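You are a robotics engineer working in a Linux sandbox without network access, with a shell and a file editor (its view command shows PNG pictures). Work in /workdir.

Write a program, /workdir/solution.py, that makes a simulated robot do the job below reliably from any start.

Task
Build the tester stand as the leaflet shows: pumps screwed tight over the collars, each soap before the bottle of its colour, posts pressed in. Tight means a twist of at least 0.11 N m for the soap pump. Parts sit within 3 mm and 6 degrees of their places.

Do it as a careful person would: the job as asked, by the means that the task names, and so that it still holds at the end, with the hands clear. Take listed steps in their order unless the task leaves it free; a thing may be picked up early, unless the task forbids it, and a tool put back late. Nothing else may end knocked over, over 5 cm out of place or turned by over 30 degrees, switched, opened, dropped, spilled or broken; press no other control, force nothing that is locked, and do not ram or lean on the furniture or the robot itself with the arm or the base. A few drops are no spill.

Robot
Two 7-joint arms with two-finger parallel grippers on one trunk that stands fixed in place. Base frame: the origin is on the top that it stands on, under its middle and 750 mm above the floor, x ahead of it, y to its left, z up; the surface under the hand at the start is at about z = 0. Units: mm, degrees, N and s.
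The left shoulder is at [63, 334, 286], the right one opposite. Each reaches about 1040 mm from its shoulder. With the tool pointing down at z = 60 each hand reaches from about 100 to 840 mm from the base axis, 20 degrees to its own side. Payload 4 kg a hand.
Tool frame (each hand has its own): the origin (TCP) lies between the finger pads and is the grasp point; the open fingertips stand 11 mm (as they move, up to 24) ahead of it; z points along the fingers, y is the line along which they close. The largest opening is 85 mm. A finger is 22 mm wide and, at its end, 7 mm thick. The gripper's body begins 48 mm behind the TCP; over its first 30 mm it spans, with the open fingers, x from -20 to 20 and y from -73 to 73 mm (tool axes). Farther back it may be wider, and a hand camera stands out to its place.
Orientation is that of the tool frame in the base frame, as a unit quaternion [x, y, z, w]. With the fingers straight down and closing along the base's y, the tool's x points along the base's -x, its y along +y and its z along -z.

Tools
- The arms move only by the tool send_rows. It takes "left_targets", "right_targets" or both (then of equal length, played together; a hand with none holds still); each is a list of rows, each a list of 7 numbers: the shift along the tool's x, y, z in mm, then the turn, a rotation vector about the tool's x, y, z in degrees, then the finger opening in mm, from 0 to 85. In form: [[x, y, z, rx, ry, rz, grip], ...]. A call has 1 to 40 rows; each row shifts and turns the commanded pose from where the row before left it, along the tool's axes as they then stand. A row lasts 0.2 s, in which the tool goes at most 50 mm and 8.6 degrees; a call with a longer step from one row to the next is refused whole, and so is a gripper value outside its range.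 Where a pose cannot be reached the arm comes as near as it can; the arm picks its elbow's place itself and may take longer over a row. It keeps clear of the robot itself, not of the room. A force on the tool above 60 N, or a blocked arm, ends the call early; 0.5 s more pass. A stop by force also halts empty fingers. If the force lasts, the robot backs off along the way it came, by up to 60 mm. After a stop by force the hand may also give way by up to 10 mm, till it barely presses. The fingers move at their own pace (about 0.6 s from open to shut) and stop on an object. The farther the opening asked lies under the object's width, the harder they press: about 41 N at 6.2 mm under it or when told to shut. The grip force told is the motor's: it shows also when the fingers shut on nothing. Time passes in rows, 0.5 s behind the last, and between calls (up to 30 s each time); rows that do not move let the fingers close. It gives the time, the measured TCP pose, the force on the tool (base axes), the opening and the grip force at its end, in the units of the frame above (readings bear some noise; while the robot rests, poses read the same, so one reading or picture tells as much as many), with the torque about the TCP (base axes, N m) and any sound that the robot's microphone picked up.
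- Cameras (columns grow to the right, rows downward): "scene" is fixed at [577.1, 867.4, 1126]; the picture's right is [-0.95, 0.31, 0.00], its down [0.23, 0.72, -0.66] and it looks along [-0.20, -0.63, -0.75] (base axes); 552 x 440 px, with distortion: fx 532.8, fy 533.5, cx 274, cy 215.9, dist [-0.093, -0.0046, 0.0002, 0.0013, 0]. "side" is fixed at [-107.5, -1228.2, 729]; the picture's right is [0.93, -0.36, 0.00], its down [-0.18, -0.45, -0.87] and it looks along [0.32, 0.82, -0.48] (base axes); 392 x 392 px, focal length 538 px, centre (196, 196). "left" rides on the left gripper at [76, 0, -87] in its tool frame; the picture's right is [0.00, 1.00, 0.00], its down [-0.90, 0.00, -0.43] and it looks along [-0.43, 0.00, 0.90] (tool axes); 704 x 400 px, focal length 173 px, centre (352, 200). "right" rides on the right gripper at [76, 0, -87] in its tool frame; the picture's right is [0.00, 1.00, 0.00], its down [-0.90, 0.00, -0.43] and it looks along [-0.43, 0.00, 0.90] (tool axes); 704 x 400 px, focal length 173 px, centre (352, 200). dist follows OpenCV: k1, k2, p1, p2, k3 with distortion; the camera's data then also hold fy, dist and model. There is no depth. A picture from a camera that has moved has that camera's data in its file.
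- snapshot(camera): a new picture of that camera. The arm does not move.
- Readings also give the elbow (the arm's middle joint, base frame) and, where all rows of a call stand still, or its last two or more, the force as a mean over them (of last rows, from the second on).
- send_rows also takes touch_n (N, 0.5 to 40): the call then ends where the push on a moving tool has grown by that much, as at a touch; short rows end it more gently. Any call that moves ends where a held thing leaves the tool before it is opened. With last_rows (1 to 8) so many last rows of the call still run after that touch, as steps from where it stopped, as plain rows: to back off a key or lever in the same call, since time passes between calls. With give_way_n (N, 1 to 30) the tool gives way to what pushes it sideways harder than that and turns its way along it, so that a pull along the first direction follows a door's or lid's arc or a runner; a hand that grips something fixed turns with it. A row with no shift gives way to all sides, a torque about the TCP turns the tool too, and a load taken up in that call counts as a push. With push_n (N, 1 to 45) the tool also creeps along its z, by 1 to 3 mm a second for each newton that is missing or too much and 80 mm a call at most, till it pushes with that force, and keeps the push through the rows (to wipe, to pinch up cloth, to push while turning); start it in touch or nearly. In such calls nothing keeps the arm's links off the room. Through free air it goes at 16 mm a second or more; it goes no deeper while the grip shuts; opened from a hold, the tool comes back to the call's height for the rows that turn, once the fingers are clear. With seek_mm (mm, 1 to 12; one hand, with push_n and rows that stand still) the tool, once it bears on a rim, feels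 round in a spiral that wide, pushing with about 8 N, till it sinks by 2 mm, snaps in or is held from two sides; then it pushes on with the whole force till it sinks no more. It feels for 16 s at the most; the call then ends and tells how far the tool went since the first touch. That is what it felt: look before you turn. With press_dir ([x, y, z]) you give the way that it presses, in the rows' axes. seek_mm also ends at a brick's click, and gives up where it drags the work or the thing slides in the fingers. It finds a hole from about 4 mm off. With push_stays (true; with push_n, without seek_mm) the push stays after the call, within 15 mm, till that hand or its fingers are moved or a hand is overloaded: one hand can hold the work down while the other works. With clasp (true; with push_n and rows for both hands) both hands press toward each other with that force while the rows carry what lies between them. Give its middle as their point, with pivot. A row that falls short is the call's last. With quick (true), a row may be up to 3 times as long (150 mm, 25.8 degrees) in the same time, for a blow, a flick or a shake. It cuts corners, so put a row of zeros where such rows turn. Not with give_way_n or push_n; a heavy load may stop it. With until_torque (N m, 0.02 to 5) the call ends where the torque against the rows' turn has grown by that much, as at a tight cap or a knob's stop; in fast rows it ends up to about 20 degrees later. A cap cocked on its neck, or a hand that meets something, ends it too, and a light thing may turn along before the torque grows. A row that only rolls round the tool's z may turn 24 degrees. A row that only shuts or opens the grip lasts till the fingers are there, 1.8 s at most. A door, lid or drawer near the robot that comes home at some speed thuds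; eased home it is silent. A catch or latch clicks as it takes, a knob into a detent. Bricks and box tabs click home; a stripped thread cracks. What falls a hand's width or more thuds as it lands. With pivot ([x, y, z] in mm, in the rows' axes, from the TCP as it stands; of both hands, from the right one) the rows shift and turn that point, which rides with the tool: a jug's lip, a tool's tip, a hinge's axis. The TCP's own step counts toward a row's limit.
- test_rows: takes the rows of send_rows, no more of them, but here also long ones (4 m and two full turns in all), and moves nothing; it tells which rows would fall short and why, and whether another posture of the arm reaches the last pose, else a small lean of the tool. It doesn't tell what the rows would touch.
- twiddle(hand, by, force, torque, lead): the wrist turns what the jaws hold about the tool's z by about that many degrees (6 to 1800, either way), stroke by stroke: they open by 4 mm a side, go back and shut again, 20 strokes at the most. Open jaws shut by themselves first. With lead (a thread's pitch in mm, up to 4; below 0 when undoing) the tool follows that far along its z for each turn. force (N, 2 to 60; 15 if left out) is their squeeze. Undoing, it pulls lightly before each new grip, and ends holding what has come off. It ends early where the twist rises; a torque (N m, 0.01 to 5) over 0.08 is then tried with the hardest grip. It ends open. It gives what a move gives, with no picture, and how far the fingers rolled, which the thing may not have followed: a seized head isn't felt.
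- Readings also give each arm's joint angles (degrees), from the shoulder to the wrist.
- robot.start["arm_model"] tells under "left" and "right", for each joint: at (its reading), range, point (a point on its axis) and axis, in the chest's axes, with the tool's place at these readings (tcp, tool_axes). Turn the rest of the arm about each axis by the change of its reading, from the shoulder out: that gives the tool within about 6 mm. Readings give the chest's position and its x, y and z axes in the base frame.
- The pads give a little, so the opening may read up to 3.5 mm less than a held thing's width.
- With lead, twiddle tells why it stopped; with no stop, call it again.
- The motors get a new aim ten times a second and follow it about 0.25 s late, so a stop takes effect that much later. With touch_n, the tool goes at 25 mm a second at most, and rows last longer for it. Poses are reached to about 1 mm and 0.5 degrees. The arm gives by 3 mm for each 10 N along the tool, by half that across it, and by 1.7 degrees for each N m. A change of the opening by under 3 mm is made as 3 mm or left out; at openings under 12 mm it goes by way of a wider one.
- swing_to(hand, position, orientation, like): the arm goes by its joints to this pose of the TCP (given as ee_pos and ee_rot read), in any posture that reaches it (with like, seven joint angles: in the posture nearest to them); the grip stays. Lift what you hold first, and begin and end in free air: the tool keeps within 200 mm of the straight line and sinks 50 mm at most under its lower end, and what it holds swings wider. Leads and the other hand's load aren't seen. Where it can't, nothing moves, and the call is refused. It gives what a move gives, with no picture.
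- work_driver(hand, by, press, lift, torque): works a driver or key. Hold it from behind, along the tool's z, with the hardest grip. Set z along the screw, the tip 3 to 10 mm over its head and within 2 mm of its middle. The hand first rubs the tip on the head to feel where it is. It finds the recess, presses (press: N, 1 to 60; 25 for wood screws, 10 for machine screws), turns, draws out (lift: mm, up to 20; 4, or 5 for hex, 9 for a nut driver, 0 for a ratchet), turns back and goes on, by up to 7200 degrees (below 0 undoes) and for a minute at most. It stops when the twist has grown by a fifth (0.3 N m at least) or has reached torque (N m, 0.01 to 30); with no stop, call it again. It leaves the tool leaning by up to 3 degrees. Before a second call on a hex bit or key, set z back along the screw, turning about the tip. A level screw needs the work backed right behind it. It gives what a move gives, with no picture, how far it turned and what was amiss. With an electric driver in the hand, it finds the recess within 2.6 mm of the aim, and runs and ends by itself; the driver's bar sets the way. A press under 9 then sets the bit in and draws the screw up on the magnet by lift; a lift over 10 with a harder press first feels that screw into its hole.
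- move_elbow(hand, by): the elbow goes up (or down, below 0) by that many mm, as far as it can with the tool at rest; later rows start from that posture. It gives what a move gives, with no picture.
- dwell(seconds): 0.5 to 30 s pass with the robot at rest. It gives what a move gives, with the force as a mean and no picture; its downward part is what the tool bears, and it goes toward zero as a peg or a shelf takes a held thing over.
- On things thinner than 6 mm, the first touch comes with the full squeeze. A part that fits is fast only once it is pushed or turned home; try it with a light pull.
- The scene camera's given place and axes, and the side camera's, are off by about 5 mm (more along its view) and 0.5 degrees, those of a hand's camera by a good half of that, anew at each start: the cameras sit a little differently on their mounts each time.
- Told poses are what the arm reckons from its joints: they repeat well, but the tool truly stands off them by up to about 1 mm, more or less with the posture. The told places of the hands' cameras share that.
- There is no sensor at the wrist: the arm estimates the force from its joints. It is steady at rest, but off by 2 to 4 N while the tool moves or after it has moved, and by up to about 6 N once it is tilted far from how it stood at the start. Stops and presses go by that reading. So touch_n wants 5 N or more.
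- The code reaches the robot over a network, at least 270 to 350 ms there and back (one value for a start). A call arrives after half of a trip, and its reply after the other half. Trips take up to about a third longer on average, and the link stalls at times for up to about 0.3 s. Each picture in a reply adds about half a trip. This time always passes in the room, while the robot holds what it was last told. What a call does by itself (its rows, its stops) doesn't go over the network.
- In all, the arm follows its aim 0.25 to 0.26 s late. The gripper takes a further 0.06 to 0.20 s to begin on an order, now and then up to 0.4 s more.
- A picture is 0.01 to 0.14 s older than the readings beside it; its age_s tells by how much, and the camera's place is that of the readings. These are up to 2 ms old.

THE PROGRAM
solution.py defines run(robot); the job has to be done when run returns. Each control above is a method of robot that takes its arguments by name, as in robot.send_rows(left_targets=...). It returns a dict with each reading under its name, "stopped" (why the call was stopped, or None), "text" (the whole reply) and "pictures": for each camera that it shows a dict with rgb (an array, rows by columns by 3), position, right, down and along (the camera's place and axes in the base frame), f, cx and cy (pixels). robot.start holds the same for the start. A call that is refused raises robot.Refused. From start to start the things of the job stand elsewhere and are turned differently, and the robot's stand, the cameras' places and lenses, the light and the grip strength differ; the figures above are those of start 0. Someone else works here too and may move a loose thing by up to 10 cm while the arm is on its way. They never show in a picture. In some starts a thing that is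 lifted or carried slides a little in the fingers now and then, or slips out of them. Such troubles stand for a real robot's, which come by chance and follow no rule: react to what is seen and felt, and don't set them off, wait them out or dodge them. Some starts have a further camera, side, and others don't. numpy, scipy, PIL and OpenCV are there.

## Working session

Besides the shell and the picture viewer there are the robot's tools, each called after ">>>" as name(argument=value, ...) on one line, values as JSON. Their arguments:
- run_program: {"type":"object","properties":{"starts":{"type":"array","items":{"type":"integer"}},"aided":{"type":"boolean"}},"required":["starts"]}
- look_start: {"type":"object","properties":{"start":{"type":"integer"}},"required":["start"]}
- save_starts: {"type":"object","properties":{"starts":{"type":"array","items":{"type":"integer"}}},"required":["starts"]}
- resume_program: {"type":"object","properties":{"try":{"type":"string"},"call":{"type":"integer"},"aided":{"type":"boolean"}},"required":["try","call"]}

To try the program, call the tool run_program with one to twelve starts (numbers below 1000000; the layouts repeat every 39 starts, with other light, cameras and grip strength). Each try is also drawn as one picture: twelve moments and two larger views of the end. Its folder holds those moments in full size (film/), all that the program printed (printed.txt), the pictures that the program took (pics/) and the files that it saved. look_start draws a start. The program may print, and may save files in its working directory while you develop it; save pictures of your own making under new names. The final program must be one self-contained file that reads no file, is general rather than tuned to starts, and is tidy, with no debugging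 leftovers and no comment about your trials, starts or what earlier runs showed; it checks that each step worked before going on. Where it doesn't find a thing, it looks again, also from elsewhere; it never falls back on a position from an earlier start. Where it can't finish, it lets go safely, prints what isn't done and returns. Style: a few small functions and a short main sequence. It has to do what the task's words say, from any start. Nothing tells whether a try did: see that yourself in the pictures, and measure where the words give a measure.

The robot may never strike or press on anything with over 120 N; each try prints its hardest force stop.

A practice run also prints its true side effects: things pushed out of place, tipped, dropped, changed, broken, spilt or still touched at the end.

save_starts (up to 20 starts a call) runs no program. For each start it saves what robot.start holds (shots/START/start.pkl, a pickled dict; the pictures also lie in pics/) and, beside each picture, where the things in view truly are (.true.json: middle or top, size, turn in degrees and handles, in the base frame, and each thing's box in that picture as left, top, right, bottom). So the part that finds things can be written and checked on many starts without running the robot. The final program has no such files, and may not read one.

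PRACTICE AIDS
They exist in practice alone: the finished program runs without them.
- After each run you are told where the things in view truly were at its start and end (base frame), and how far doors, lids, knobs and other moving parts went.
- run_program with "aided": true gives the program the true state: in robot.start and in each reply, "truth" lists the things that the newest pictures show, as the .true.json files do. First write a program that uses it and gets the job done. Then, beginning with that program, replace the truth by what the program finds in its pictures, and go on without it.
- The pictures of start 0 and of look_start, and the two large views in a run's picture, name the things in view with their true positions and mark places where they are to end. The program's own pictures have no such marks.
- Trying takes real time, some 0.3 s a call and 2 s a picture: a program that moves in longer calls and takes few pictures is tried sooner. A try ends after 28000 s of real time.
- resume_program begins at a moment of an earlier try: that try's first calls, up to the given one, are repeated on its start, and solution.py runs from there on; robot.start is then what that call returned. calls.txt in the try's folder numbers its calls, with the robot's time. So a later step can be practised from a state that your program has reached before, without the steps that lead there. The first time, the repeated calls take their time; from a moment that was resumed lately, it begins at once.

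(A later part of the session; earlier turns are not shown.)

```bash
cd /workdir && cat src/g_world.py
```

```text
# ---------------------------------------------------------------- knowing the table

SCENTS = ("yellow", "pink", "teal")
LEAST_MERIT = {"base": 0.3, "leaflet": 0.2, "rack": 0.2, "post": 0.07, "foot": 0.1, "sign": 0.08, "carton": 0.15,
               "bottle": 0.12, "dish": 0.3, "holder": 0.3, "soap": 0.3, "collar": 0.25, "pump": 0.22, "flag": 0.1}
PROPS = {"pump": {"rack", "bottle"}, "sign": {"foot", "post"}}  # what these things need to stay upright
STOCK = ([("base", None), ("leaflet", None), ("leaflet", None), ("rack", None), ("post", None), ("post", None),
          ("foot", None), ("sign", None)] + [("carton", colour) for colour in ("purple", "green", "orange")] * 2
         + [("bottle", colour) for colour in SCENTS] + [("dish", None)] * 3 + [("holder", None)]
         + [("soap", colour) for colour in SCENTS] + [("collar", None)] * 3 + [("pump", None)] * 3 + [("flag", None)])


class World:
    def __init__(self, robot):
        self.arms, self.active = [Arm(robot, hand) for hand in HANDS], None
        self.table = find_table([View(p, table_colour(p["rgb"])) for p in robot.start["pictures"].values()])
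        self.wall = Thing("wall", self.table)
        self.things = [Thing(kind, None, colour) for kind, colour in STOCK]
        self.things += [self.wall, Thing("mast", np.eye(4))] + [arm.column for arm in self.arms]
        self.base = self.things[0]

    def known(self, but=()):
        return [thing for thing in self.things if thing.T is not None and thing not in but]

    def loose(self):
        return [thing for thing in self.things if thing.kind in GRIPS and not thing.placed]

    def relief(self, arm, but=()):
        """What is in the way of this arm while the other one rests."""
        resting = [Thing("arm", pose(other.column.T[:3, 3], other.polar(other.rest)[0]))
                   for other in self.arms if other is not arm and other.rest is not None]
        return Relief(self.known(but) + resting)

    def covers(self, views, *but):
        return {view: view.cover(self.known(but)) for view in views}

    def on_table(self, point):
        x, y, _ = apply(inv(self.table), point)
        return -795 < x < -8 and y > 12

    def area(self, centre=None, half=0):
        """A grid over the part of the table that belongs to the job, or over a square of it."""
        low, high = np.array([-770, 25]), np.array([-15, 1230])
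        if centre is not None:
            middle = np.clip(apply(inv(self.table), centre)[:2], low, high)
            low, high = np.maximum(low, middle - half), np.minimum(high, middle + half)
        return apply(self.table, np.mgrid[low[0]:high[0]:4.0, low[1]:high[1]:4.0, 0:1.0][..., 0].transpose(1, 2, 0))


def likely_poses(world, thing, covers):
    """Where a thing is to be expected by its kind."""
    holders = {other.kind: other.T for other in world.known()}
    if thing.kind == "post" and "rack" in holders:
        return [holders["rack"] @ pose([x, 0, 4]) for x in (-104, -58, 58, 104)]
    if thing.kind == "sign" and "foot" in holders:
        return [holders["foot"] @ pose([0, 0, 5])]
    if thing.kind == "leaflet":
        rests = [world.table @ pose([-100, y, 0]) for y in range(300, 1600, 200)]
        return [climb(thing, nearest(covers, T[:3, 3]), T, [30, 120, 0, 0, 0, 4])[0] for T in rests]
    return []


def credit(world, thing, T, covers):
    """Fits the thing from a rough pose; a fit that has nothing to keep it so has less merit."""
    merit, T = judge(thing, T, covers)
    points = apply(T, thing.skin)
    near = {other.kind for other in world.known([thing, world.wall]) if other.distance(points).min() < 10}
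    if thing.kind in PROPS and lean_of(T) < 20:
        return merit * (1 if near & PROPS[thing.kind] else 0.35), T
    return merit * (1 if near or stands(T) or apply(T, thing.middle)[2] < 28 else 0.6), T


def find(world, thing, views, area):
    """Finds the thing in the views, where it was or else in the area; tells whether it did."""
    covers, least = world.covers(views, thing), LEAST_MERIT[thing.kind]
    rough = likely_poses(world, thing, covers) if thing.T is None else [thing.T]
    fits = [(0, np.eye(4))] + [credit(world, thing, T, covers) for T in rough]
    if thing.T is not None:
        thing.last = thing.centre
    for count in (8, 14) if thing.kind != "leaflet" else ():
        if max(merit for merit, _ in fits) > min(1.8 * least, 0.45):
            break
        if thing.last is not None:  # it may lie on the base
            area = area * [1, 1, 0] - Relief([world.base]).gaps(area[:, :, None] * [1, 1, 0], [0])[0][..., None] * UP
        rough = guesses(thing, covers, area, count)
        rough += [T @ pose(yaw=180) for T in rough if thing is world.base]
        fits += [credit(world, thing, T, covers) for T in rough if world.on_table(apply(T, thing.middle))]

    def trust(fit):
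        moved = thing.T is not None and norm(apply(fit[1], thing.middle) - thing.centre) > 40
        return fit[0] > least, fit[0] * (0.6 if moved else 1)

    merit, T = max(fits, key=trust)
    note("find", thing, merit, T, "moved", norm(T[:3, 3] - thing.T[:3, 3]) if thing.T is not None else None, len(fits))
    thing.T = T if merit > least else None
    return merit > least


def calibrate(world, views):
    """Finds how each hand's camera truly sits, from the finger pads and, once it is known, the base."""
    base = world.base.T
    sights = [(Thing("pads", view.tool), view, np.int16(np.where(view.rim, FAR, -FAR))) for view in views if view.opening > 84]
    if base is not None:
        sights += [(world.base, view, cover) for view, cover in world.covers(views, world.base).items()
                   if norm(view.T[:3, 3] - base[:3, 3]) < 620]

    def place(x):
        for arm, offset in zip(world.arms, x[:12].reshape(2, 6)):
            arm.lens = twist(offset)
        for view in views:
            view.T = view.told @ view.arm.lens
        if base is not None:
            world.base.T = base @ pose([x[12], x[13], 0], x[14])

    align(sights, place, [4, 4, 6, *[0.01 if base is None else 0.35] * 3] * 2 + [5, 5, 2], (14, 10, 6, 4, 3, 2, 2))
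    for view in views:
        view.mask_hand(view.opening)


def way(world, arm, goal, floor, least_ease):
    """A route to above the goal; empty fingers are drawn in where that opens one."""
    floor = min([floor] + [T[2, 3] + arm.headroom(T, floor - T[2, 3]) for T in (arm.T, goal) if T[2, 3] < floor])
    relief, load = world.relief(arm, [arm.held]), [apply(arm.hold, arm.held.skin)] if arm.held else []
    for opening in [round(arm.width)] if arm.held else [round(arm.opening), 48, 14]:
        path = route(arm, relief, arm.T, goal, np.vstack([hand_skin(opening, opening), *load]), floor, least_ease)
        if path:
            arm.opening = min(arm.opening, opening)
            return line(arm.T, path[0], 20 if arm.held else 45) + path
    arm.mishaps.append(goal)
    raise Trouble(f"there is no way for the {arm.hand} arm")


def travel(world, arm, goal, floor=150):
    """Takes the hand up and over to above the goal; the other arm is first sent to rest."""
    if world.active not in (None, arm):
        travel(world, world.active, world.active.rest)
    world.active = arm
    for least_ease in (-4, 0, 5):
        arm.raise_elbow()
        path = way(world, arm, goal, floor, least_ease)
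        stopped = arm.follow(path)
        if stopped:
            break
        if arm.off(path[-1]) < 12:
            return
    raise Trouble(f"the {arm.hand} arm did not get to its goal: {stopped}")


def vantage(world, point, height, arms=None, spins=(0, -70, 70)):
    """The arm and the tool pose that bring a camera most easily to this height above the point."""
    spots = point * [1, 1, 0] + np.vstack([[height * UP]] + [circle(radius, height, n=8) for radius in (70, 150, 260)])
    best = []
    for arm in arms or world.arms:
        poses = np.array([[tool(spot, heading(spot - arm.shoulder) + spin) @ pose(-CAMERA) for spin in spins]
                          for spot in spots])
        cost = strain(arm, world.relief(arm), poses, hand_skin(85, 85) * [1.2, 1.2, 1])
        cost += norm((spots - point)[:, :2], axis=1)[:, None] / 100 + abs(norm((point - arm.shoulder)[:2]) - 480) / 500
        best.append((cost.min() + 0.3 * (arm is not world.active), arm, poses.reshape(-1, 4, 4)[cost.argmin()]))
    return min(best, key=lambda option: option[0])[1:]


def visit(world, stops):
    """Pictures from those of the (arm, tool pose) stops that the hands get to."""
    views = []
    for arm, T in sorted(stops, key=lambda stop: stop[0] is not world.active):
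        with suppress(Trouble):
            arm.opening = arm.opening if arm.held else 85.0
            travel(world, arm, T, T[2, 3])
            views.append(arm.look())
    return views


def look_around(world, points, height):
    """Pictures from this height above the points."""
    stops = [vantage(world, point, height) for point in points]
    return visit(world, sorted(stops, key=lambda stop: -stop[0].side * stop[0].polar(stop[1])[0]))


def wake(world):
    """Brings each arm into its elbow-up posture and chooses where it rests."""
    for arm in world.arms:
        bearing, distance = arm.polar(arm.T)[:2]
        home = arm.from_polar([bearing, min(distance, 380), 340, 0, 0, 0])
        above = shifted(arm.T, UP * max(340 - arm.T[2, 3], 0))
        arm.follow(line(arm.T, above) + line(above, shifted(above, home[:3, 3] - above[:3, 3])))
        arm.swing(home)
        aside = heading(world.table[:, 0]) + arm.side * np.r_[75, 90, 105, 60:-120:-15]
        rests = arm.from_polar([[bearing, 400, 340, 0, 0, 0] for bearing in aside])
        relief, skin = world.relief(arm), hand_skin(85, 85) * [1.3, 1.3, 1]
        arm.rest = next((T for T in rests if route(arm, relief, arm.T, T, skin, 340)), home)
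        travel(world, arm, arm.rest)


def survey(world, distances=(180, 480), first=130, height=425):
    """Looks the table over in rows at these distances from the wall and searches for all that isn't known."""
    points = [apply(world.table, np.array([-x, y, 0.0])) for y in range(first, 1200, 240) for x in distances]
    views, fresh = look_around(world, points, height), world.base.T is None
    if fresh:
        calibrate(world, views)
        world.table = world.wall.T = find_table(views)
        if find(world, world.base, views, world.area()):
            calibrate(world, views)
    for thing in world.things + world.loose():
        if thing.T is None:
            find(world, thing, views, world.area())
    if fresh and world.base.T is not None:
        sharpen(world, views)


def sharpen(world, views):
    """Calibrates anew with close-ups of the base from all round, and fits what was found in the views again."""
    stops = [vantage(world, world.base.centre, 250, [arm], [spin]) for arm in world.arms for spin in (-120, 0, 120)]
    views = views + visit(world, stops)
    calibrate(world, views)
    for thing in world.known([world.base]):
        if thing.kind in LEAST_MERIT:
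            thing.T = judge(thing, thing.T, world.covers(views, thing))[1]


def review(world, point):
    """Looks from several sides at the surroundings of a point and finds the loose things there anew."""
    views = look_around(world, point + np.vstack([circle(120, 0, n=4), [0, 0, 0]]), 320)
    near = [thing for thing in world.loose() if thing.T is None or norm((thing.centre - point)[:2]) < 160]
    for thing in sorted(near, key=lambda thing: thing.T is None) + near:
        find(world, thing, views, world.area(point, 260))


def search(world, things):
    """Searches till the things are known: first where they were last, then all over the table."""
    for thing in things:
        if thing.T is None and thing.last is not None:
            review(world, thing.last)
    for rows in [((180, 480), 130, 425), ((80, 330, 580), 60, 370), ((220, 420, 640), 180, 330)]:
        if any(thing.T is None for thing in things):
            survey(world, *rows)


def carry_along(world, before):
    """Moves all that is placed on the base as the base has moved."""
    for thing in world.things:
        if thing.placed:
            thing.T = world.base.T @ inv(before) @ thing.T


def track(world, views, carriers):
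    """Follows the base, and the parts that carry the next one; tells whether they are about where they were."""
    base, group = world.base, [world.base, *carriers]
    before = [thing.T for thing in group]
    sights = [(thing, view, cover) for thing in group for view, cover in world.covers(views, thing).items()]

    def place(x):
        for thing, T in zip(group, before):
            thing.T = before[0] @ pose([x[0], x[1], 0], x[2]) @ inv(before[0]) @ T

    match = align(sights, place, [4, 4, 1], (8, 5, 3, 2, 2))
    found = base.T if match > 0.5 else before[0]
    note("track", match, (inv(before[0]) @ base.T)[:2, 3], spin_of(inv(before[0]) @ base.T))
    place(np.zeros(3))
    base.T = found
    carry_along(world, before[0])
    for host in carriers[:1]:
        T = host.T
        m = refine(host, world.covers(views, host), [0.3, 0.3, 0, 0, 0, 0], (3, 2, 2))
        note("host", m, (host.T - T)[:2, 3])
    return match > 0.5 and norm((found - before[0])[:3, 3]) < 6


def find_base(world):
    """Finds the base anew after it has been moved."""
    base, before = world.base, world.base.T
    views = look_around(world, base.centre + circle(110, 0, n=3), 400)
    covers = {view: view.cover([thing for thing in world.known([base]) if not thing.placed]) for view in views}
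    rough = [before] + [T @ pose(yaw=turn) for T in guesses(base, covers, world.area(base.centre, 260)) for turn in (0, 180)]
    merit, T = max((judge(base, T, covers) for T in rough), key=lambda fit: fit[0])
    note("find base", merit, T, before)
    if merit > 0.15:
        base.T = T
        carry_along(world, before)
```

```bash
cd /workdir && cat src/a_head.py src/b_view.py src/c_things.py
```

```text
"""Builds the tester stand of the leaflet with two arms. Units: mm, degrees, N."""
from collections import namedtuple
from contextlib import suppress
from functools import cache

import cv2
import numpy as np
from scipy.ndimage import gaussian_filter1d
from scipy.spatial import ConvexHull
from scipy.spatial.transform import Rotation

HANDS = ("left", "right")
UP = np.array([0.0, 0.0, 1.0])
FAR = 1e4
inv, norm = np.linalg.inv, np.linalg.norm


class Trouble(Exception):
    """A step did not work."""


FAULTS = (Trouble, ValueError, IndexError, cv2.error)  # a picture that shows nothing useful may also upset a fit


# ---------------------------------------------------------------- poses

def pose(position=(0, 0, 0), yaw=0.0, pitch=0.0, roll=0.0):
    """A 4 x 4 pose; it turns about z, then about the new y, then about the new z."""
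    T = np.eye(4)
    T[:3, :3] = Rotation.from_euler("ZYZ", [yaw, pitch, roll], degrees=True).as_matrix()
    T[:3, 3] = position
    return T


def shifted(T, shift):
    T = T.copy()
    T[..., :3, 3] += shift
    return T


def at_height(T, height):
    return shifted(T, UP * (height - T[2, 3]))


def twist(x):
    """The pose for a shift x[:3] and a rotation vector x[3:]."""
    x = np.array(x, float)
    T = np.tile(np.eye(4), x.shape[:-1] + (1, 1))
    T[..., :3, :3] = Rotation.from_rotvec(x[..., 3:], degrees=True).as_matrix()
    T[..., :3, 3] = x[..., :3]
    return T


def apply(T, points):
    """The points moved by a pose, or by each of a stack of poses."""
    return points @ np.swapaxes(T[..., :3, :3], -1, -2) + (T[:3, 3] if T.ndim == 2 else T[:, None, :3, 3])


def heading(v):
    return np.degrees(np.arctan2(v[1], v[0]))


def wrap(angle, period=360.0):
    return (angle + period / 2) % period - period / 2


def spin_of(T):
    """How far a pose is turned about z, apart from its lean."""
    return heading([T[0, 0] + T[1, 1], T[1, 0] - T[0, 1]])


def lean_of(T):
    """How far the z axis of a pose, or of each of a stack, is off the upright."""
    return np.degrees(np.arccos(np.clip(T[..., 2, 2], -1, 1)))


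# ---------------------------------------------------------------- pictures

def log_colour(rgb, blur):
    """Per pixel log(G / R), log(G / B) and log(G)."""
    L = np.log(cv2.GaussianBlur(rgb.astype("f4"), (0, 0), blur) + 4)
    return np.dstack([L[..., 1] - L[..., 0], L[..., 1] - L[..., 2], L[..., 1]])


def settle(colours, centre, radius):
    """The mode of the colours next to a guess of its hue."""
    for _ in range(5):
        near = colours[norm(colours[:, :2] - centre[:2], axis=1) < radius]
        if len(near) < 60:
            break
        centre = np.median(near, axis=0)
    return centre


def table_colour(rgb, known=None):
    """The green of the table, which serves as the white card of each picture."""
    colours = log_colour(rgb, 1.2)[::3, ::3].reshape(-1, 3)
    colours = colours[colours[:, 2] > 3.9]
    if known is None:
        grey = settle(colours, np.array([-0.02, 0.04, 5.0]), 0.07)
        known = grey + [0.16, 0.045, 0.0]
    return settle(colours, known, 0.05)


HUES = {  # hue, its tolerance, least saturation
    "wood": (113, 16, 0.22), "yellow": (101, 11, 0.3), "red": (178, 14, 0.3), "pink": (-161, 17, 0.13),
    "teal": (-1, 16, 0.3), "blue": (-48, 20, 0.25), "purple": (-105, 20, 0.2), "green": (76, 14, 0.25),
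    "orange": (120, 14, 0.4),
}


def ramp(x, low, high):
    return np.clip((x - low) / (high - low), 0, 1)


class View:
    """A picture with its camera; colours are told relative to the table's."""

    def __init__(self, data, table):
        self.rgb, self.table = data["rgb"], table
        self.scale = np.array([data["f"], data.get("fy", data["f"])])
        self.centre = np.array([data["cx"], data["cy"]]) - 0.5
        self.dist = data.get("dist")
        self.told = np.eye(4)
        self.told[:3] = np.array([data[k] for k in ("right", "down", "along", "position")]).T
        self.T = self.told
        self.blind = self.rim = np.pad(np.zeros(np.array(self.rgb.shape[:2]) - 8, "u1"), 4, constant_values=1)
        self.maps = {}

    def colours(self):
        return log_colour(self.rgb, 0.7) - self.table.astype("f4")

    def project(self, points):
        """Pixels and depths of points."""
        p = (points - self.T[:3, 3]) @ self.T[:3, :3]
        xy = p[..., :2] / np.maximum(p[..., 2:], 1.0)
        if self.dist is not None:
            r = np.minimum((xy ** 2).sum(-1, keepdims=True), 1.0)
            xy = xy * (1 + self.dist[0] * r + self.dist[1] * r * r)
        return xy * self.scale + self.centre, p[..., 2]

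    def paint(self, image, corners, value):
        """Fills what a convex body covers in the picture."""
        depth = (corners - self.T[:3, 3]) @ self.T[:3, 2] - 10
        front, back = corners[depth > 0, None], corners[depth <= 0]
        if len(front):
            share = depth[depth > 0, None] / (depth[depth > 0, None] - depth[depth <= 0])
            cut = (front + share[..., None] * (back - front)).reshape(-1, 3)
            uv = self.project(np.vstack([front[:, 0], cut]))[0]
            cv2.fillConvexPoly(image, cv2.convexHull(np.int32(uv * 8)), float(value), shift=3)

    def mask_hand(self, opening):
        image, self.opening = self.rim.copy(), opening
        for solid in gripper(opening)[:10]:
            self.paint(image, apply(self.tool, solid.corners), 1)
        self.blind = cv2.dilate(image, np.ones((5, 5)))

    def cover(self, things):
        """Per pixel, the height below which one of the things, or the gripper, may hide a point."""
        image = np.full(self.blind.shape, -FAR, "i2")
        bodies = [apply(thing.T, solid.corners) for thing in things for solid in thing.solids]
        for top, i in sorted((body[:, 2].max(), i) for i, body in enumerate(bodies)):
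            self.paint(image, bodies[i], top)
        return np.where(self.blind, np.int16(FAR), cv2.dilate(image, np.ones((3, 3))))

    def likeness(self, colour, uv):
        """From 0 to 1, how well the pixels have this colour."""
        if colour not in self.maps:
            a, b, light = cv2.split(self.colours() + np.float32([0.14, 0.05, 0]))
            saturation = np.hypot(a, b)
            if colour in HUES:
                hue, tolerance, least = HUES[colour]
                off = np.abs(wrap(np.degrees(np.arctan2(b, a)) - hue))
                like = ramp(off, 1.3 * tolerance, 0.7 * tolerance) * ramp(saturation, 0.7 * least, 1.1 * least)
                like *= ramp(light, -2.0, -1.6)
            elif colour == "white":
                like = ramp(a, 0.1, 0.05) * ramp(saturation, 0.16, 0.11) * ramp(light, -0.9, -0.5)
            elif colour == "steel":
                like = ramp(a, 0.1, 0.05) * ramp(saturation, 0.2, 0.13)
            elif colour == "paper":
                like = ramp(a, 0.1, 0.05)
            elif colour == "dark":
                like = ramp(light, -0.15, -0.35)
            elif colour == "black":
                like = ramp(light, -0.7, -1.0) * ramp(saturation, 0.45, 0.33)
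            else:
                like = ramp(light, -0.3, -0.6) * ramp(b, -0.15, -0.08) * ramp(saturation, 0.5, 0.4)
            self.maps[colour] = np.uint8(255 * like + 0.5)
        return read(self.maps[colour], uv) / 255

    def table_mask(self):
        c = cv2.GaussianBlur(self.colours(), (0, 0), 1.0)
        mask = (np.hypot(c[..., 0], c[..., 1]) < 0.065) & (c[..., 2] > -1.0)
        return mask.astype("u1")


def read(image, uv, blend=cv2.INTER_LINEAR):
    """The image's values at a 2-d array of pixel places."""
    return cv2.remap(image, uv.astype("f4"), None, blend, borderMode=cv2.BORDER_REPLICATE)


def find_table(views):
    """The table's frame: the origin in its right corner at the wall, x into the wall."""
    grid = np.dstack([*np.mgrid[-600:1200:5.0, -1200:1200:5.0], np.zeros((360, 480))])
    seen = np.zeros(grid.shape[:2], "u1")
    for view in views:
        mask = cv2.morphologyEx(view.table_mask(), cv2.MORPH_OPEN, np.ones((5, 5)))
        seen |= read(mask * (view.blind == 0), view.project(grid)[0])
    _, labels, stats, _ = cv2.connectedComponentsWithStats(cv2.dilate(seen, np.ones((5, 5))))
    points = grid[(seen > 0) & (stats[labels, 4] > 1500)]

    def limits(yaw):
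        return np.percentile(apply(pose(yaw=-yaw), points[::3]), [0.1, 99.9], axis=0)

    yaw = min(np.arange(-80, 80, 0.5), key=lambda a: np.ptp(limits(a)[:, 0]))
    low, high = limits(yaw)
    return pose(yaw=yaw) @ pose([high[0], low[1], 0])


# ---------------------------------------------------------------- shapes

def circle(radius, z, x=0.0, y=0.0, n=32):
    a = np.linspace(0, 2 * np.pi, n, endpoint=False)
    return np.c_[x + radius * np.cos(a), y + radius * np.sin(a), np.full(n, z)]


def rectangle(half_x, half_y, z, x=0.0, y=0.0):
    return np.array([[1, 1, 0], [-1, 1, 0], [-1, -1, 0], [1, -1, 0]]) * [half_x, half_y, 0] + [x, y, z]


def spread(a, b, spacing):
    """Arrays from a to b, both included, whose points lie at most that far apart."""
    return np.linspace(a, b, int(np.max(norm(b - a, axis=-1)) / spacing) + 2)


class Solid:
    """A convex body between a lower and an upper rim; bevel breaks its edges."""

    def __init__(self, low, high, bevel=0.0):
        self.rims = np.array([low, high])
        self.centre = self.rims.mean((0, 1))
        cuts = 1 - np.eye(3) if len(low) == 4 else np.array([[0, 0, 1], [1, 1, 0]])
        self.corners = np.unique(np.vstack([self.inset(bevel * cut) for cut in cuts]).reshape(-1, 3), axis=0)
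        self.planes = np.unique(ConvexHull(self.corners).equations.round(5), axis=0)

    def inset(self, cut):
        middle = np.concatenate([self.rims.mean(1, keepdims=True)[..., :2], np.full((2, 1, 1), self.centre[2])], -1)
        half = np.abs(self.rims - middle).max(1, keepdims=True)
        return middle + (self.rims - middle) * np.maximum(half - cut, 0.3) / half

    def skin(self, cut, spacing):
        """Points on the sides, which are first drawn in by cut."""
        rims = self.inset(cut)[:, ::1 if self.rims.shape[1] == 4 else 4]
        sides = [spread(rims[:, k - 1], rims[:, k], spacing)[1:] for k in range(rims.shape[1])]
        return spread(*np.vstack(sides).swapaxes(0, 1), spacing).reshape(-1, 3)

    def distance(self, points):
        return (points @ self.planes[:, :3].T + self.planes[:, 3]).max(-1)


def box(z0, z1, half_x, half_y, x=0.0, y=0.0, bevel=0.0):
    return Solid(rectangle(half_x, half_y, z0, x, y), rectangle(half_x, half_y, z1, x, y), bevel)


def cylinder(z0, z1, radius, bevel=0.0):
    return Solid(circle(radius, z0), circle(radius, z1), bevel)


SHAPES = {
    "base": [box(0, 20, 155, 102), box(0, 36, 155, 58.5, y=43.5)],
    "bottle": [box(0, 70, 20, 20, bevel=2), cylinder(70, 92, 10.8)],
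    "collar": [cylinder(0, 10, 19, 0.5)],
    "pump": [cylinder(0, 17, 14.4, 0.7), cylinder(17, 30, 4.2), cylinder(30, 40.5, 10, 0.8),
             box(32, 37, 7.5, 3.3, x=16), cylinder(-18.5, 0, 5.6, 0.8), cylinder(-71.5, -18, 2.3)],
    "dish": [cylinder(0, 18, 27.6, 1)],
    "soap": [cylinder(0, 22, 19.5, 2.5)],
    "holder": [cylinder(57, 61, 20), cylinder(61, 74, 13)],
    "post": [box(90, 140, 11, 8), box(0, 90, 11, 8)],
    "sign": [box(0, 62, 125, 1.5)],
    "foot": [box(0, 5, 40, 20), box(0, 24, 40, 8)],
    "rack": [box(80, 86, 132, 22), box(0, 4, 132, 28), box(0, 86, 2, 22, x=130), box(0, 86, 2, 22, x=-130)],
    "leaflet": [box(0, 3, 100, 210), Solid(rectangle(100, 210, 3), rectangle(2, 210, 264, x=46))],
    "wall": [box(0, 1200, 150, 1400, x=150, y=800)],
    "carton": [box(0, 52, 37.5, 15)],
    "flag": [box(0, 24, 8, 11), box(24, 64, 1.5, 4), box(64, 104, 1.5, 19)],
    "column": [cylinder(0, 230, 48), cylinder(230, 650, 60)],
    "arm": [box(320, 800, 290, 75, x=220)],
    "mast": [cylinder(0, 55, 52), box(55, 102, 95, 34, x=-38),
             Solid(rectangle(25, 18, 100, x=-15), rectangle(30, 18, 900, x=-125))],
    "pads": [box(-25.8, 9.5, 10.25, 3.5, y=y) for y in (-46.3, 46.3)],
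}
COLOURS = {"base": "wood", "collar": "red", "pump": "white", "dish": "white", "holder": "steel", "post": "black",
           "sign": "slate", "foot": "blue", "rack": "blue", "leaflet": "paper", "flag": "yellow", "pads": "dark"}
RIMS = {
    "base": [rectangle(20.7, 20.7, 34.4, x, 19) for x in (-106, -34, 38)]
    + [rectangle(11.4, 8.4, 34.4, x, 79) for x in (-100, 100)]
    + [circle(20.7, 34.6, 112, 19), rectangle(32.8, 19.8, 20.2, 113, -61)],
    "bottle": [circle(8.2, 92)],
    "collar": [circle(11.9, 10)],
}


class Thing:
    """A thing with its pose T, which is None while it isn't found."""

    def __init__(self, kind, T=None, colour=None):
        self.kind, self.T, self.colour, self.solids = kind, T, colour or COLOURS.get(kind), SHAPES[kind]
        self.placed, self.last, self.detours = False, None, 0
        corners = np.vstack([solid.corners for solid in self.solids])
        self.middle = (corners.min(0) + corners.max(0)) / 2
        self.radius = norm(corners - self.middle, axis=1).max()
        spacing, gap = max(14, self.radius / 5), max(6, self.radius / 20)
        seen = self.solids[:1] if kind == "leaflet" else self.solids
        self.inner = np.vstack([solid.skin(gap / 2, spacing) for solid in seen])
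        outer = np.vstack([solid.skin([-gap, -gap, 2], spacing * 1.3) for solid in seen])
        self.outer = outer[np.min([solid.distance(outer) for solid in self.solids], axis=0) > gap / 2]
        self.skin = np.vstack([solid.skin(0, spacing) for solid in self.solids])
        if kind == "holder":  # its body is a mirror, which pictures hardly show
            self.skin = np.vstack([self.skin, circle(20, 0, n=8)])

    def __repr__(self):
        return self.kind if self.kind in COLOURS else f"{self.colour} {self.kind}"

    @property
    def centre(self):
        return apply(self.T, self.middle)

    def distance(self, points):
        local = apply(inv(self.T), points)
        return np.min([solid.distance(local) for solid in self.solids], axis=0)


def fingertip(opening):
    """How far the fingertips stand ahead of the TCP."""
    return 24.3 - 57.15 * (1 - np.cos(np.arcsin((opening / 2 - 5) / 57.15)))


@cache
def gripper(opening):
    """The hand's solids in the tool frame: eight for the fingers, two for the palm, then what stands farther back."""
    half, tip, knee = opening / 2, fingertip(opening), -60 - 0.3 * opening

    def face(z, inner, outer, half_x):
        return rectangle(half_x, (outer - inner) / 2, z, 0, (outer + inner) / 2)

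    faces = [face(tip, half, half + 7.3, 11), face(tip - 36, half, half + 17, 11.5),
             face(tip - 46, half - 1, half + 33, 16), face(knee, 8, 66 + 0.12 * opening, 20), face(-98, 0, 70, 20)]
    fingers = [Solid(a * [1, side, 1], b * [1, side, 1]) for a, b in zip(faces, faces[1:]) for side in (1, -1)]
    return fingers + [Solid(rectangle(20, 19, -48), rectangle(30, 43, -85)), cylinder(-150, -90, 40),
                      box(-128, -81, 14, 19, x=-43), Solid(rectangle(18, 20, -87, 79), rectangle(30, 20, -125, 68)),
                      box(-170, -128, 22, 48, x=60), cylinder(-350, -150, 46)]


@cache
def hand_skin(opening, width):
    """Points on the hand, with its fingertips both at the opening and nearly closed on the width."""
    solids = gripper(opening)
    tips = [solid.skin(0, 6) for solid in solids[:2] + gripper(min(width + 4, opening))[:2]]
    fronts = [solid.inset([cut, cut, 0]).reshape(-1, 3)[::3] for solid in solids[8:13] for cut in (8, 16)]
    return np.vstack(tips + fronts + [solid.skin(0, 14 if i < 13 else 30) for i, solid in enumerate(solids) if i > 1])
```

```bash
cd /workdir && cat src/d_fit.py src/d_search.py src/e_arm.py
```

```text
# ---------------------------------------------------------------- fitting shapes to edges

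def along_loop(view, T, loop):
    """Points every few pixels along a closed line, with its outward normals in the picture."""
    uv, depth = view.project(apply(T, loop))
    if depth.min() < 15:
        return np.zeros((0, 3)), np.zeros((0, 2))
    step = np.roll(uv, -1, 0) - uv
    length = norm(step, axis=1) + 1e-9
    turn = np.sign((uv[:, 0] * step[:, 1] - uv[:, 1] * step[:, 0]).sum())
    ends = np.cumsum(length)
    at = np.arange(0.7, ends[-1], np.clip(ends[-1] / 70, 2.0, 7.0))
    i = np.searchsorted(ends, at)
    rest = ((ends[i] - at) / length[i])[:, None]
    points = rest * loop[i] + (1 - rest) * np.roll(loop, -1, 0)[i]
    return points, turn * step[i, ::-1] * [1, -1] / length[i, None]


def outline(thing, view, cover):
    """The visible silhouette and rims: points in the thing's frame, normals, and which are rims."""
    shape = np.zeros(cover.shape, "u1")
    lines = []
    for solid in thing.solids:
        corners = apply(thing.T, solid.corners)
        view.paint(shape, corners, 1)
        hull = cv2.convexHull(view.project(corners)[0].astype("f4"), returnPoints=False)[:, 0]
        lines.append((*along_loop(view, thing.T, solid.corners[hull]), False))
    eye = apply(inv(thing.T), view.T[:3, 3])
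    lines += [(*along_loop(view, thing.T, rim), True) for rim in RIMS.get(thing.kind, []) if eye[2] > rim[0, 2] + 20]
    points = np.vstack([line[0] for line in lines] + [np.zeros((1, 3))])
    normals = np.vstack([line[1] for line in lines] + [np.zeros((1, 2))])
    rim = np.concatenate([np.full(len(line[0]), line[2]) for line in lines] + [[False]])
    world = apply(thing.T, points)
    uv = view.project(world)[0][None]
    keep = normals.any(1) & (rim | (read(shape, uv + 2 * normals)[0] == 0))
    keep &= read(cover, uv, cv2.INTER_NEAREST)[0] < world[:, 2] + 1
    return points[keep], normals[keep], rim[keep]


def find_edges(thing, view, cover, reach):
    """The outline's points and normals, and for each the pixel and strength of the edge next to it."""
    points, normals, rim = outline(thing, view, cover)
    if len(points) < 4:
        return points[:0], normals[:0], normals[:0], np.zeros(0)
    uv = view.project(apply(thing.T, points))[0]
    s = np.arange(-reach - 3, reach + 3.1, 0.5)
    lines = uv[:, None] + s[:, None] * normals[:, None]
    side = (normals[:, ::-1] * [1, -1])[:, None]
    image = view.rgb.astype("f4")
    profile = sum(read(image, lines + k * side) for k in (-0.8, 0, 0.8)) / 3 / np.exp(view.table[2])
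    slope = gaussian_filter1d(profile, 1.5, axis=1, order=1)
    own = view.likeness(thing.colour, lines)
    leaves = np.clip(np.roll(own, 4, 1) - np.roll(own, -4, 1), 0, 1)
    strength = norm(slope, axis=2)
    fitting = np.where(rim[:, None], slope.sum(2) > 0, leaves)
    peak = (strength >= np.roll(strength, 1, 1)) & (strength > np.roll(strength, -1, 1)) & (np.abs(s) <= reach)
    score = peak * np.sqrt(strength) * (0.05 + fitting) * np.exp(-0.5 * (s / reach) ** 2)
    row, best = np.arange(len(uv)), score.argmax(1).clip(1, len(s) - 2)
    a, b, c = (strength[row, best + k] for k in (-1, 0, 1))
    offset = s[best] + 0.25 * np.clip((c - a) / (2 * b - a - c + 1e-9), -1, 1)
    weight = np.minimum(b / 0.025, 1) * np.minimum(0.1 + 2 * fitting[row, best], 1) * (score[row, best] > 0)
    return points, normals, uv + offset[:, None] * normals, weight


def align(sights, place, sigma, reaches):
    """Finds the values x for place(x) at which the (thing, view, cover) sights show their edges best.

    sigma tells how far each value may be off. Returns the share of the outline that was matched.
    """
    sigma = np.array(sigma, float)
    x = np.zeros(len(sigma))
    for reach in reaches:
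        place(x * sigma)
        edges = [(t, v, *find_edges(t, v, cover, reach)) for t, v, cover in sights]
        weight = np.concatenate([e[5] for e in edges] + [[]])
        if len(weight) < 10:
            return 0.0

        def miss(y):
            place(y * sigma)
            return np.concatenate([((v.project(apply(t.T, points))[0] - found) * normals).sum(1)
                                   for t, v, points, normals, found, _ in edges])

        start = miss(x)
        J = np.array([(miss(x + 1e-3 * e) - start) / 1e-3 if wide else 0 * start
                      for e, wide in zip(np.eye(len(x)), sigma)]).T
        step, left = 0 * x, start
        for tolerance in np.geomspace(reach, max(reach / 5, 0.5), 6):
            w = weight / (1 + (left / tolerance) ** 2) ** 2
            step = -np.linalg.solve(J.T @ (J * w[:, None]) + np.eye(len(x)), J.T @ (w * start) + x)
            left = start + J @ step
        x = x + step
    place(x * sigma)
    return float(np.mean(weight * (np.abs(left) < 1.0)))


def refine(thing, covers, sigma, reaches=(6, 4, 2, 2), frame=None):
    """Moves the thing onto its edges; sigma is for shifts and turns in the given frame."""
    frame = pose(thing.centre) if frame is None else frame
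    local = inv(frame) @ thing.T

    def place(x):
        thing.T = frame @ twist(x) @ local

    return align([(thing, view, cover) for view, cover in covers.items()], place, sigma, reaches)


# ---------------------------------------------------------------- searching for things

RANDOM = np.random.default_rng(0)


def support(points, colour, covers):
    """For a 2-d array of points, the share of the views that show the colour there."""
    votes, total = 0.0, 0.03
    for view, cover in covers.items():
        uv, depth = view.project(points)
        weight = 9e4 / ((points - view.T[:3, 3]) ** 2).sum(-1)
        weight *= (depth > 20) & (read(cover, uv, cv2.INTER_NEAREST) < points[..., 2] + 1)
        votes, total = votes + weight * view.likeness(colour, uv), total + weight
    return votes / total


def contrast(thing, poses, covers):
    """For a stack of poses, how much more the thing's colour shows inside it than around it."""
    shares = support(apply(poses, np.vstack([thing.inner, thing.outer])), thing.colour, covers)
    return shares[:, :len(thing.inner)].mean(1) - 0.8 * shares[:, len(thing.inner):].mean(1)


def peaks(thing, covers, area, height, count):
    """The places at this height in the area (a grid of 4 mm) where the thing's colour stands out most."""
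    field = support(area + height * UP, thing.colour, covers).astype("f4")
    width = np.clip(np.ptp(thing.solids[0].corners, axis=0)[:2].mean() / 2, 12, 100) / 4
    blob = cv2.GaussianBlur(field, (0, 0), 0.6 * width) - 0.9 * cv2.GaussianBlur(field, (0, 0), 1.8 * width)
    top = (blob == cv2.dilate(blob, np.ones((9, 9)))) & (blob > max(0.03, 0.35 * blob.max()))
    return (area + height * UP)[top][np.argsort(-blob[top])[:count]]


def climb(thing, covers, rest, free):
    """Tries poses about a first guess, ever closer to the best ones.

    free tells how far they may differ in x, y, z, in the turn about the thing's own axis, in pitch and in yaw.
    """
    pivot = pose(apply(rest, thing.solids[0].centre), heading(rest[:3, 1]) - 90)
    x = RANDOM.uniform(-1, 1, (160, 6)) * free
    for share in np.geomspace(0.6, 0.05, 8):
        moves = twist(x * [0, 0, 0, 0, 0, 1]) @ twist(x * [1, 1, 1, 0, 1, 0])
        poses = pivot @ moves @ inv(pivot) @ rest @ twist(x[:, 3:4] * [0, 0, 0, 0, 0, 1])
        score = contrast(thing, poses, covers)
        x = np.tile(x[np.argsort(-score)[:5]], (10, 1))
        x[5:] += RANDOM.normal(size=(45, 6)) * RANDOM.integers(2, size=(45, 6)) * np.minimum(free, 70) * share
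    return poses[score.argmax()], score.max()


def nearest(covers, point, count=5):
    """Of the views that have the point in sight, the nearest ones."""
    def order(view):
        uv, depth = view.project(point[None, None])
        hidden = depth[0, 0] < 20 or read(covers[view], uv)[0, 0] > point[2] + 1
        return norm(view.T[:3, 3] - point) + 500 * hidden
    return {view: covers[view] for view in sorted(covers, key=order)[:count]}


RESTS = {  # how things may rest: the height of their origin, their pitch and roll, and how free height and pitch are
    "pump": [(14.4, 90, 0, 2, 8), (45, 60, 0, 25, 25), (86, 0, 0, 2, 8)],
    "post": [(4, 0, 0, 0, 0)], "sign": [(5, 0, 0, 0, 0)],
}
FALLEN = {  # how they may also rest after a fall
    "bottle": [(20, 90, 0, 4, 8)], "holder": [(20, 90, 0, 4, 8)], "soap": [(19.5, 90, 0, 2, 4)],
    "post": [(11, 90, 0, 4, 6), (8, 90, 90, 4, 6)], "collar": [(5, 0, 0, 5, 25)], "dish": [(6, 0, 0, 6, 25)],
}


def stands(T):
    """Whether a pose is upright on the table, or in a rack on it."""
    return T[2, 2] > 0.9999 and T[2, 3] < 5.5


def guesses(thing, covers, area, count=8):
    """Rough poses for the thing in the area."""
    found, slack = [], min(4 + thing.radius ** 2 / 500, 45)
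    rests = RESTS.get(thing.kind, [(0, 0, 0, 0, 0)]) + FALLEN.get(thing.kind, []) * (thing.last is not None)
    for height, pitch, roll, rise, lean in rests:
        rest = pose(height * UP, 0, pitch, roll)
        anchor = apply(rest, thing.solids[0].centre)
        for point in peaks(thing, covers, area, anchor[2], count):
            uneven = point[2] > anchor[2] + 1
            free = [slack, slack, rise + 8 * uneven, 180 * (thing.kind == "pump"), lean + 15 * uneven, 180]
            found.append(climb(thing, nearest(covers, point), shifted(rest, point - anchor), free))
    found.sort(key=lambda f: -f[1])
    return [T for T, score in found[:count] if score > 0.5 * found[0][1]]


def bed(thing, covers):
    """Fits a thing that is seen nearly on the table so that it rests on it, with no part sunk in."""
    def lowest(solids):
        return min(apply(thing.T, np.vstack([solid.corners for solid in solids])), key=lambda point: point[2])

    touch = lowest(thing.solids[:1])
    if abs(touch[2]) < 6:
        thing.T, pivot = shifted(thing.T, -touch[2] * UP), pose(touch * [1, 1, 0])
        refine(thing, covers, [3, 3, 0, 2, 2, 2], (4, 2, 2), pivot)
        sunk = lowest(thing.solids) - pivot[:3, 3]
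        if sunk[2] < 0 and norm(sunk) > 40:
            turn = np.cross(UP, sunk) * np.degrees(sunk[2] / norm(sunk) ** 2)
            thing.T = pivot @ twist([0, 0, 0, *turn]) @ inv(pivot) @ thing.T


def judge(thing, T, covers):
    """Fits the thing from a rough pose, to far and to near edges; gives the better fit's merit (0 to 1) and pose."""
    thing, fits = Thing(thing.kind, T, thing.colour), []
    near, free = nearest(covers, thing.centre), not stands(T)
    for reaches in (8, 5, 3, 2, 2), (3, 2, 2):
        thing.T = T
        match = refine(thing, near, [4, 4, 4 * free, 5 * free, 5 * free, 6], reaches)
        fits.append((match * max(contrast(thing, thing.T[None], near)[0], 0), thing.T))
    merit, thing.T = fits[1] if fits[1][0] > 1.1 * fits[0][0] else fits[0]
    if free:
        bed(thing, near)
    share = 0.45 if thing.kind == "post" and free else 1  # the rack leaves no more than this of a post in sight
    return share * merit, thing.T


# ---------------------------------------------------------------- the arms

UPPER_ARM, FOREARM, HAND_LENGTH = 420.8, 314.3, 309.3
DOWN = np.diag([1.0, -1.0, -1.0, 1.0])
CAMERA = np.array([76.0, 0.0, -87.0])
LOWEST = np.array([-150, -120, -FAR, 18, -115, 5, -168])
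HIGHEST = np.array([150, 120, FAR, 143, 115, 113, 168])


def tool(position, yaw, tilt=0.0):
    """The tool pointing down with its camera toward yaw; tilt leans its back end toward the camera's side."""
    return pose(position, yaw, tilt) @ DOWN


def line(A, B, step=45.0, turn=8.0):
    """Poses on the straight way from A to B, without A."""
    spin = Rotation.from_matrix(A[:3, :3].T @ B[:3, :3]).as_rotvec(degrees=True)
    shift = B[:3, 3] - A[:3, 3]
    n = int(max(norm(shift) / step, norm(spin) / turn)) + 1
    return [shifted(A @ twist(np.r_[0, 0, 0, spin * k / n]), shift * k / n) for k in range(1, n + 1)]


class Arm:
    """An arm with its tool's pose T; what it holds has the pose hold in the tool frame."""

    def __init__(self, robot, hand):
        self.robot, self.hand, self.side = robot, hand, 1 if hand == "left" else -1
        self.shoulder = np.array([*robot.start["arm_model"][hand]["point"][0][:2], robot.start["chest position"][2]])
        self.column = Thing("column", pose(self.shoulder * [1, 1, 0]))
        self.opening, self.held, self.hold, self.rest, self.mishaps = 85.0, None, None, None, []
        self.lens, self.white = np.eye(4), table_colour(robot.start["pictures"][hand]["rgb"])
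        self.heard = ""
        self.note(robot.start)

    def note(self, reading):
        self.reading = reading
        self.heard += str(reading.get("heard", ""))
        self.T = pose(self.told("ee_pos"))
        self.T[:3, :3] = Rotation.from_quat(self.told("ee_rot")).as_matrix()
        if self.held:
            self.held.T = self.T @ self.hold

    def told(self, name):
        return np.array(self.reading[f"{self.hand}_{name}"])

    def call(self, control, **arguments):
        try:
            self.note(getattr(self.robot, control)(**arguments))
        except self.robot.Refused as refusal:
            raise Trouble(f"the {self.hand} arm refused a move: {refusal}") from None
        return self.reading["stopped"]

    def look(self):
        picture = self.robot.snapshot(camera=self.hand)["pictures"][self.hand]
        view = View(picture, table_colour(picture["rgb"], self.white))
        view.arm, view.tool, view.T = self, self.T, view.told @ self.lens
        view.mask_hand(round(float(self.told("width"))))
        return view

    def posture(self, T):
        """For poses of the tool, with the elbow up: the joint angles, the elbow and the wrist."""
        wrist = T[..., :3, 3] - HAND_LENGTH * T[..., :3, 2]
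        d = wrist - self.shoulder
        span, turn = norm(d, axis=-1), np.arctan2(d[..., 1], d[..., 0])
        bend = np.arccos(np.clip((span ** 2 - UPPER_ARM ** 2 - FOREARM ** 2) / (2 * UPPER_ARM * FOREARM), -1, 1))
        lean = np.arccos(d[..., 2] / span) - np.arctan2(FOREARM * np.sin(bend), UPPER_ARM + FOREARM * np.cos(bend))
        elbow = self.shoulder + UPPER_ARM * np.stack(
            [np.sin(lean) * np.cos(turn), np.sin(lean) * np.sin(turn), np.cos(lean)], -1)
        forearm = Rotation.from_euler("ZY", np.stack([turn, lean + bend], -1)).as_matrix()
        R = np.swapaxes(forearm, -1, -2) @ T[..., :3, :3]
        swivel, nod = np.arctan2(R[..., 1, 2], R[..., 0, 2]), np.arccos(np.clip(R[..., 2, 2], -1, 1))
        spin = np.arctan2(R[..., 0, 1] - R[..., 1, 0], -R[..., 0, 0] - R[..., 1, 1])
        joints = [-self.side * turn, lean, 0 * turn, bend, self.side * swivel, nod, self.side * (spin - swivel)]
        return np.degrees(np.stack(joints, -1)), elbow, wrist

    def ease(self, T):
        """How many degrees the joints stay off their limits; below 0 the pose is out of reach."""
        q = self.posture(T)[0]
        return np.minimum(HIGHEST - q, q - LOWEST).min(-1)

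    def headroom(self, T, rise):
        """As much of this rise from the pose as the tool can make."""
        return next((z for z in np.arange(rise, 0, -5) if self.ease(shifted(T, z * UP)) > -2), 0)

    def follow(self, path, **options):
        """Sends the tool along the poses; tells why it was stopped, if it was."""
        poses = [self.T] + [T for A, B in zip([self.T, *path], path) for T in line(A, B, 49, 8.4)]
        steps = inv(poses[:-1]) @ poses[1:]
        turns = Rotation.from_matrix(steps[:, :3, :3]).as_rotvec(degrees=True)
        rows = np.c_[steps[:, :3, 3], turns, np.full(len(steps), self.opening)].tolist()
        for first in range(0, len(rows), 40):
            stopped = self.call("send_rows", **{self.hand + "_targets": rows[first:first + 40]}, **options)
            if self.held and self.told("width") < self.width - 2.5:
                lost, self.held = self.held, None
                lost.last, lost.T = lost.centre, None
                raise Trouble(f"the {lost} slipped out of the fingers")
            if stopped:
                return stopped
        return None

    def move(self, T, step=45.0, **options):
        return self.follow(line(self.T, T, step), **options)

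    def off(self, T):
        return norm(self.T[:3, 3] - T[:3, 3])

    def grip(self, opening):
        self.opening, self.held = min(opening, 85.0), None
        self.follow([self.T])
        self.width = float(self.told("width"))

    def swing(self, T):
        self.call("swing_to", hand=self.hand, position=T[:3, 3].tolist(), like=self.posture(T)[0].tolist(),
                  orientation=Rotation.from_matrix(T[:3, :3]).as_quat().tolist())

    def raise_elbow(self):
        sag = self.posture(self.T)[1][2] - self.told("elbow")[2]
        if sag > 35:
            self.call("move_elbow", hand=self.hand, by=float(sag))

    def polar(self, T):
        """The wrist's bearing and distance from the shoulder, the tool's height, its lean and its spin."""
        d = T[:3, 3] - HAND_LENGTH * T[:3, 2] - self.shoulder
        R = pose(yaw=-heading(d)) @ T @ DOWN
        lean = Rotation.from_matrix((R @ pose(yaw=-spin_of(R)))[:3, :3]).as_rotvec(degrees=True)
        return np.array([heading(d), norm(d[:2]), T[2, 3], lean[0], lean[1], spin_of(R)])

    def from_polar(self, values):
        """The pose, or the stack of poses, for such values."""
        bearing, distance, height, lean_x, lean_y, spin = np.array(values, float).T[..., None]
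        turn = np.array([0, 0, 0, 0, 0, 1])
        T = twist(bearing * turn) @ twist(np.concatenate([distance, 0 * spin, height, lean_x, lean_y, 0 * spin], -1))
        T = T @ twist(spin * turn) @ DOWN
        return shifted(T, (self.shoulder + HAND_LENGTH * T[..., :3, 2]) * [1, 1, 0])

    def arc(self, a, b):
        """Poses from the polar values a to b, some 10 mm apart."""
        d = b - a
        length = norm([np.radians(d[0]) * max(a[1], b[1]), d[1], d[2]]) + np.radians(norm(d[3:5])) * HAND_LENGTH
        n = max(length / 10.5, (abs(d[0] + d[5]) + norm(d[3:5])) / 2, abs(d[0]) / 2)
        return self.from_polar(np.linspace(a, b, int(n) + 2))
```

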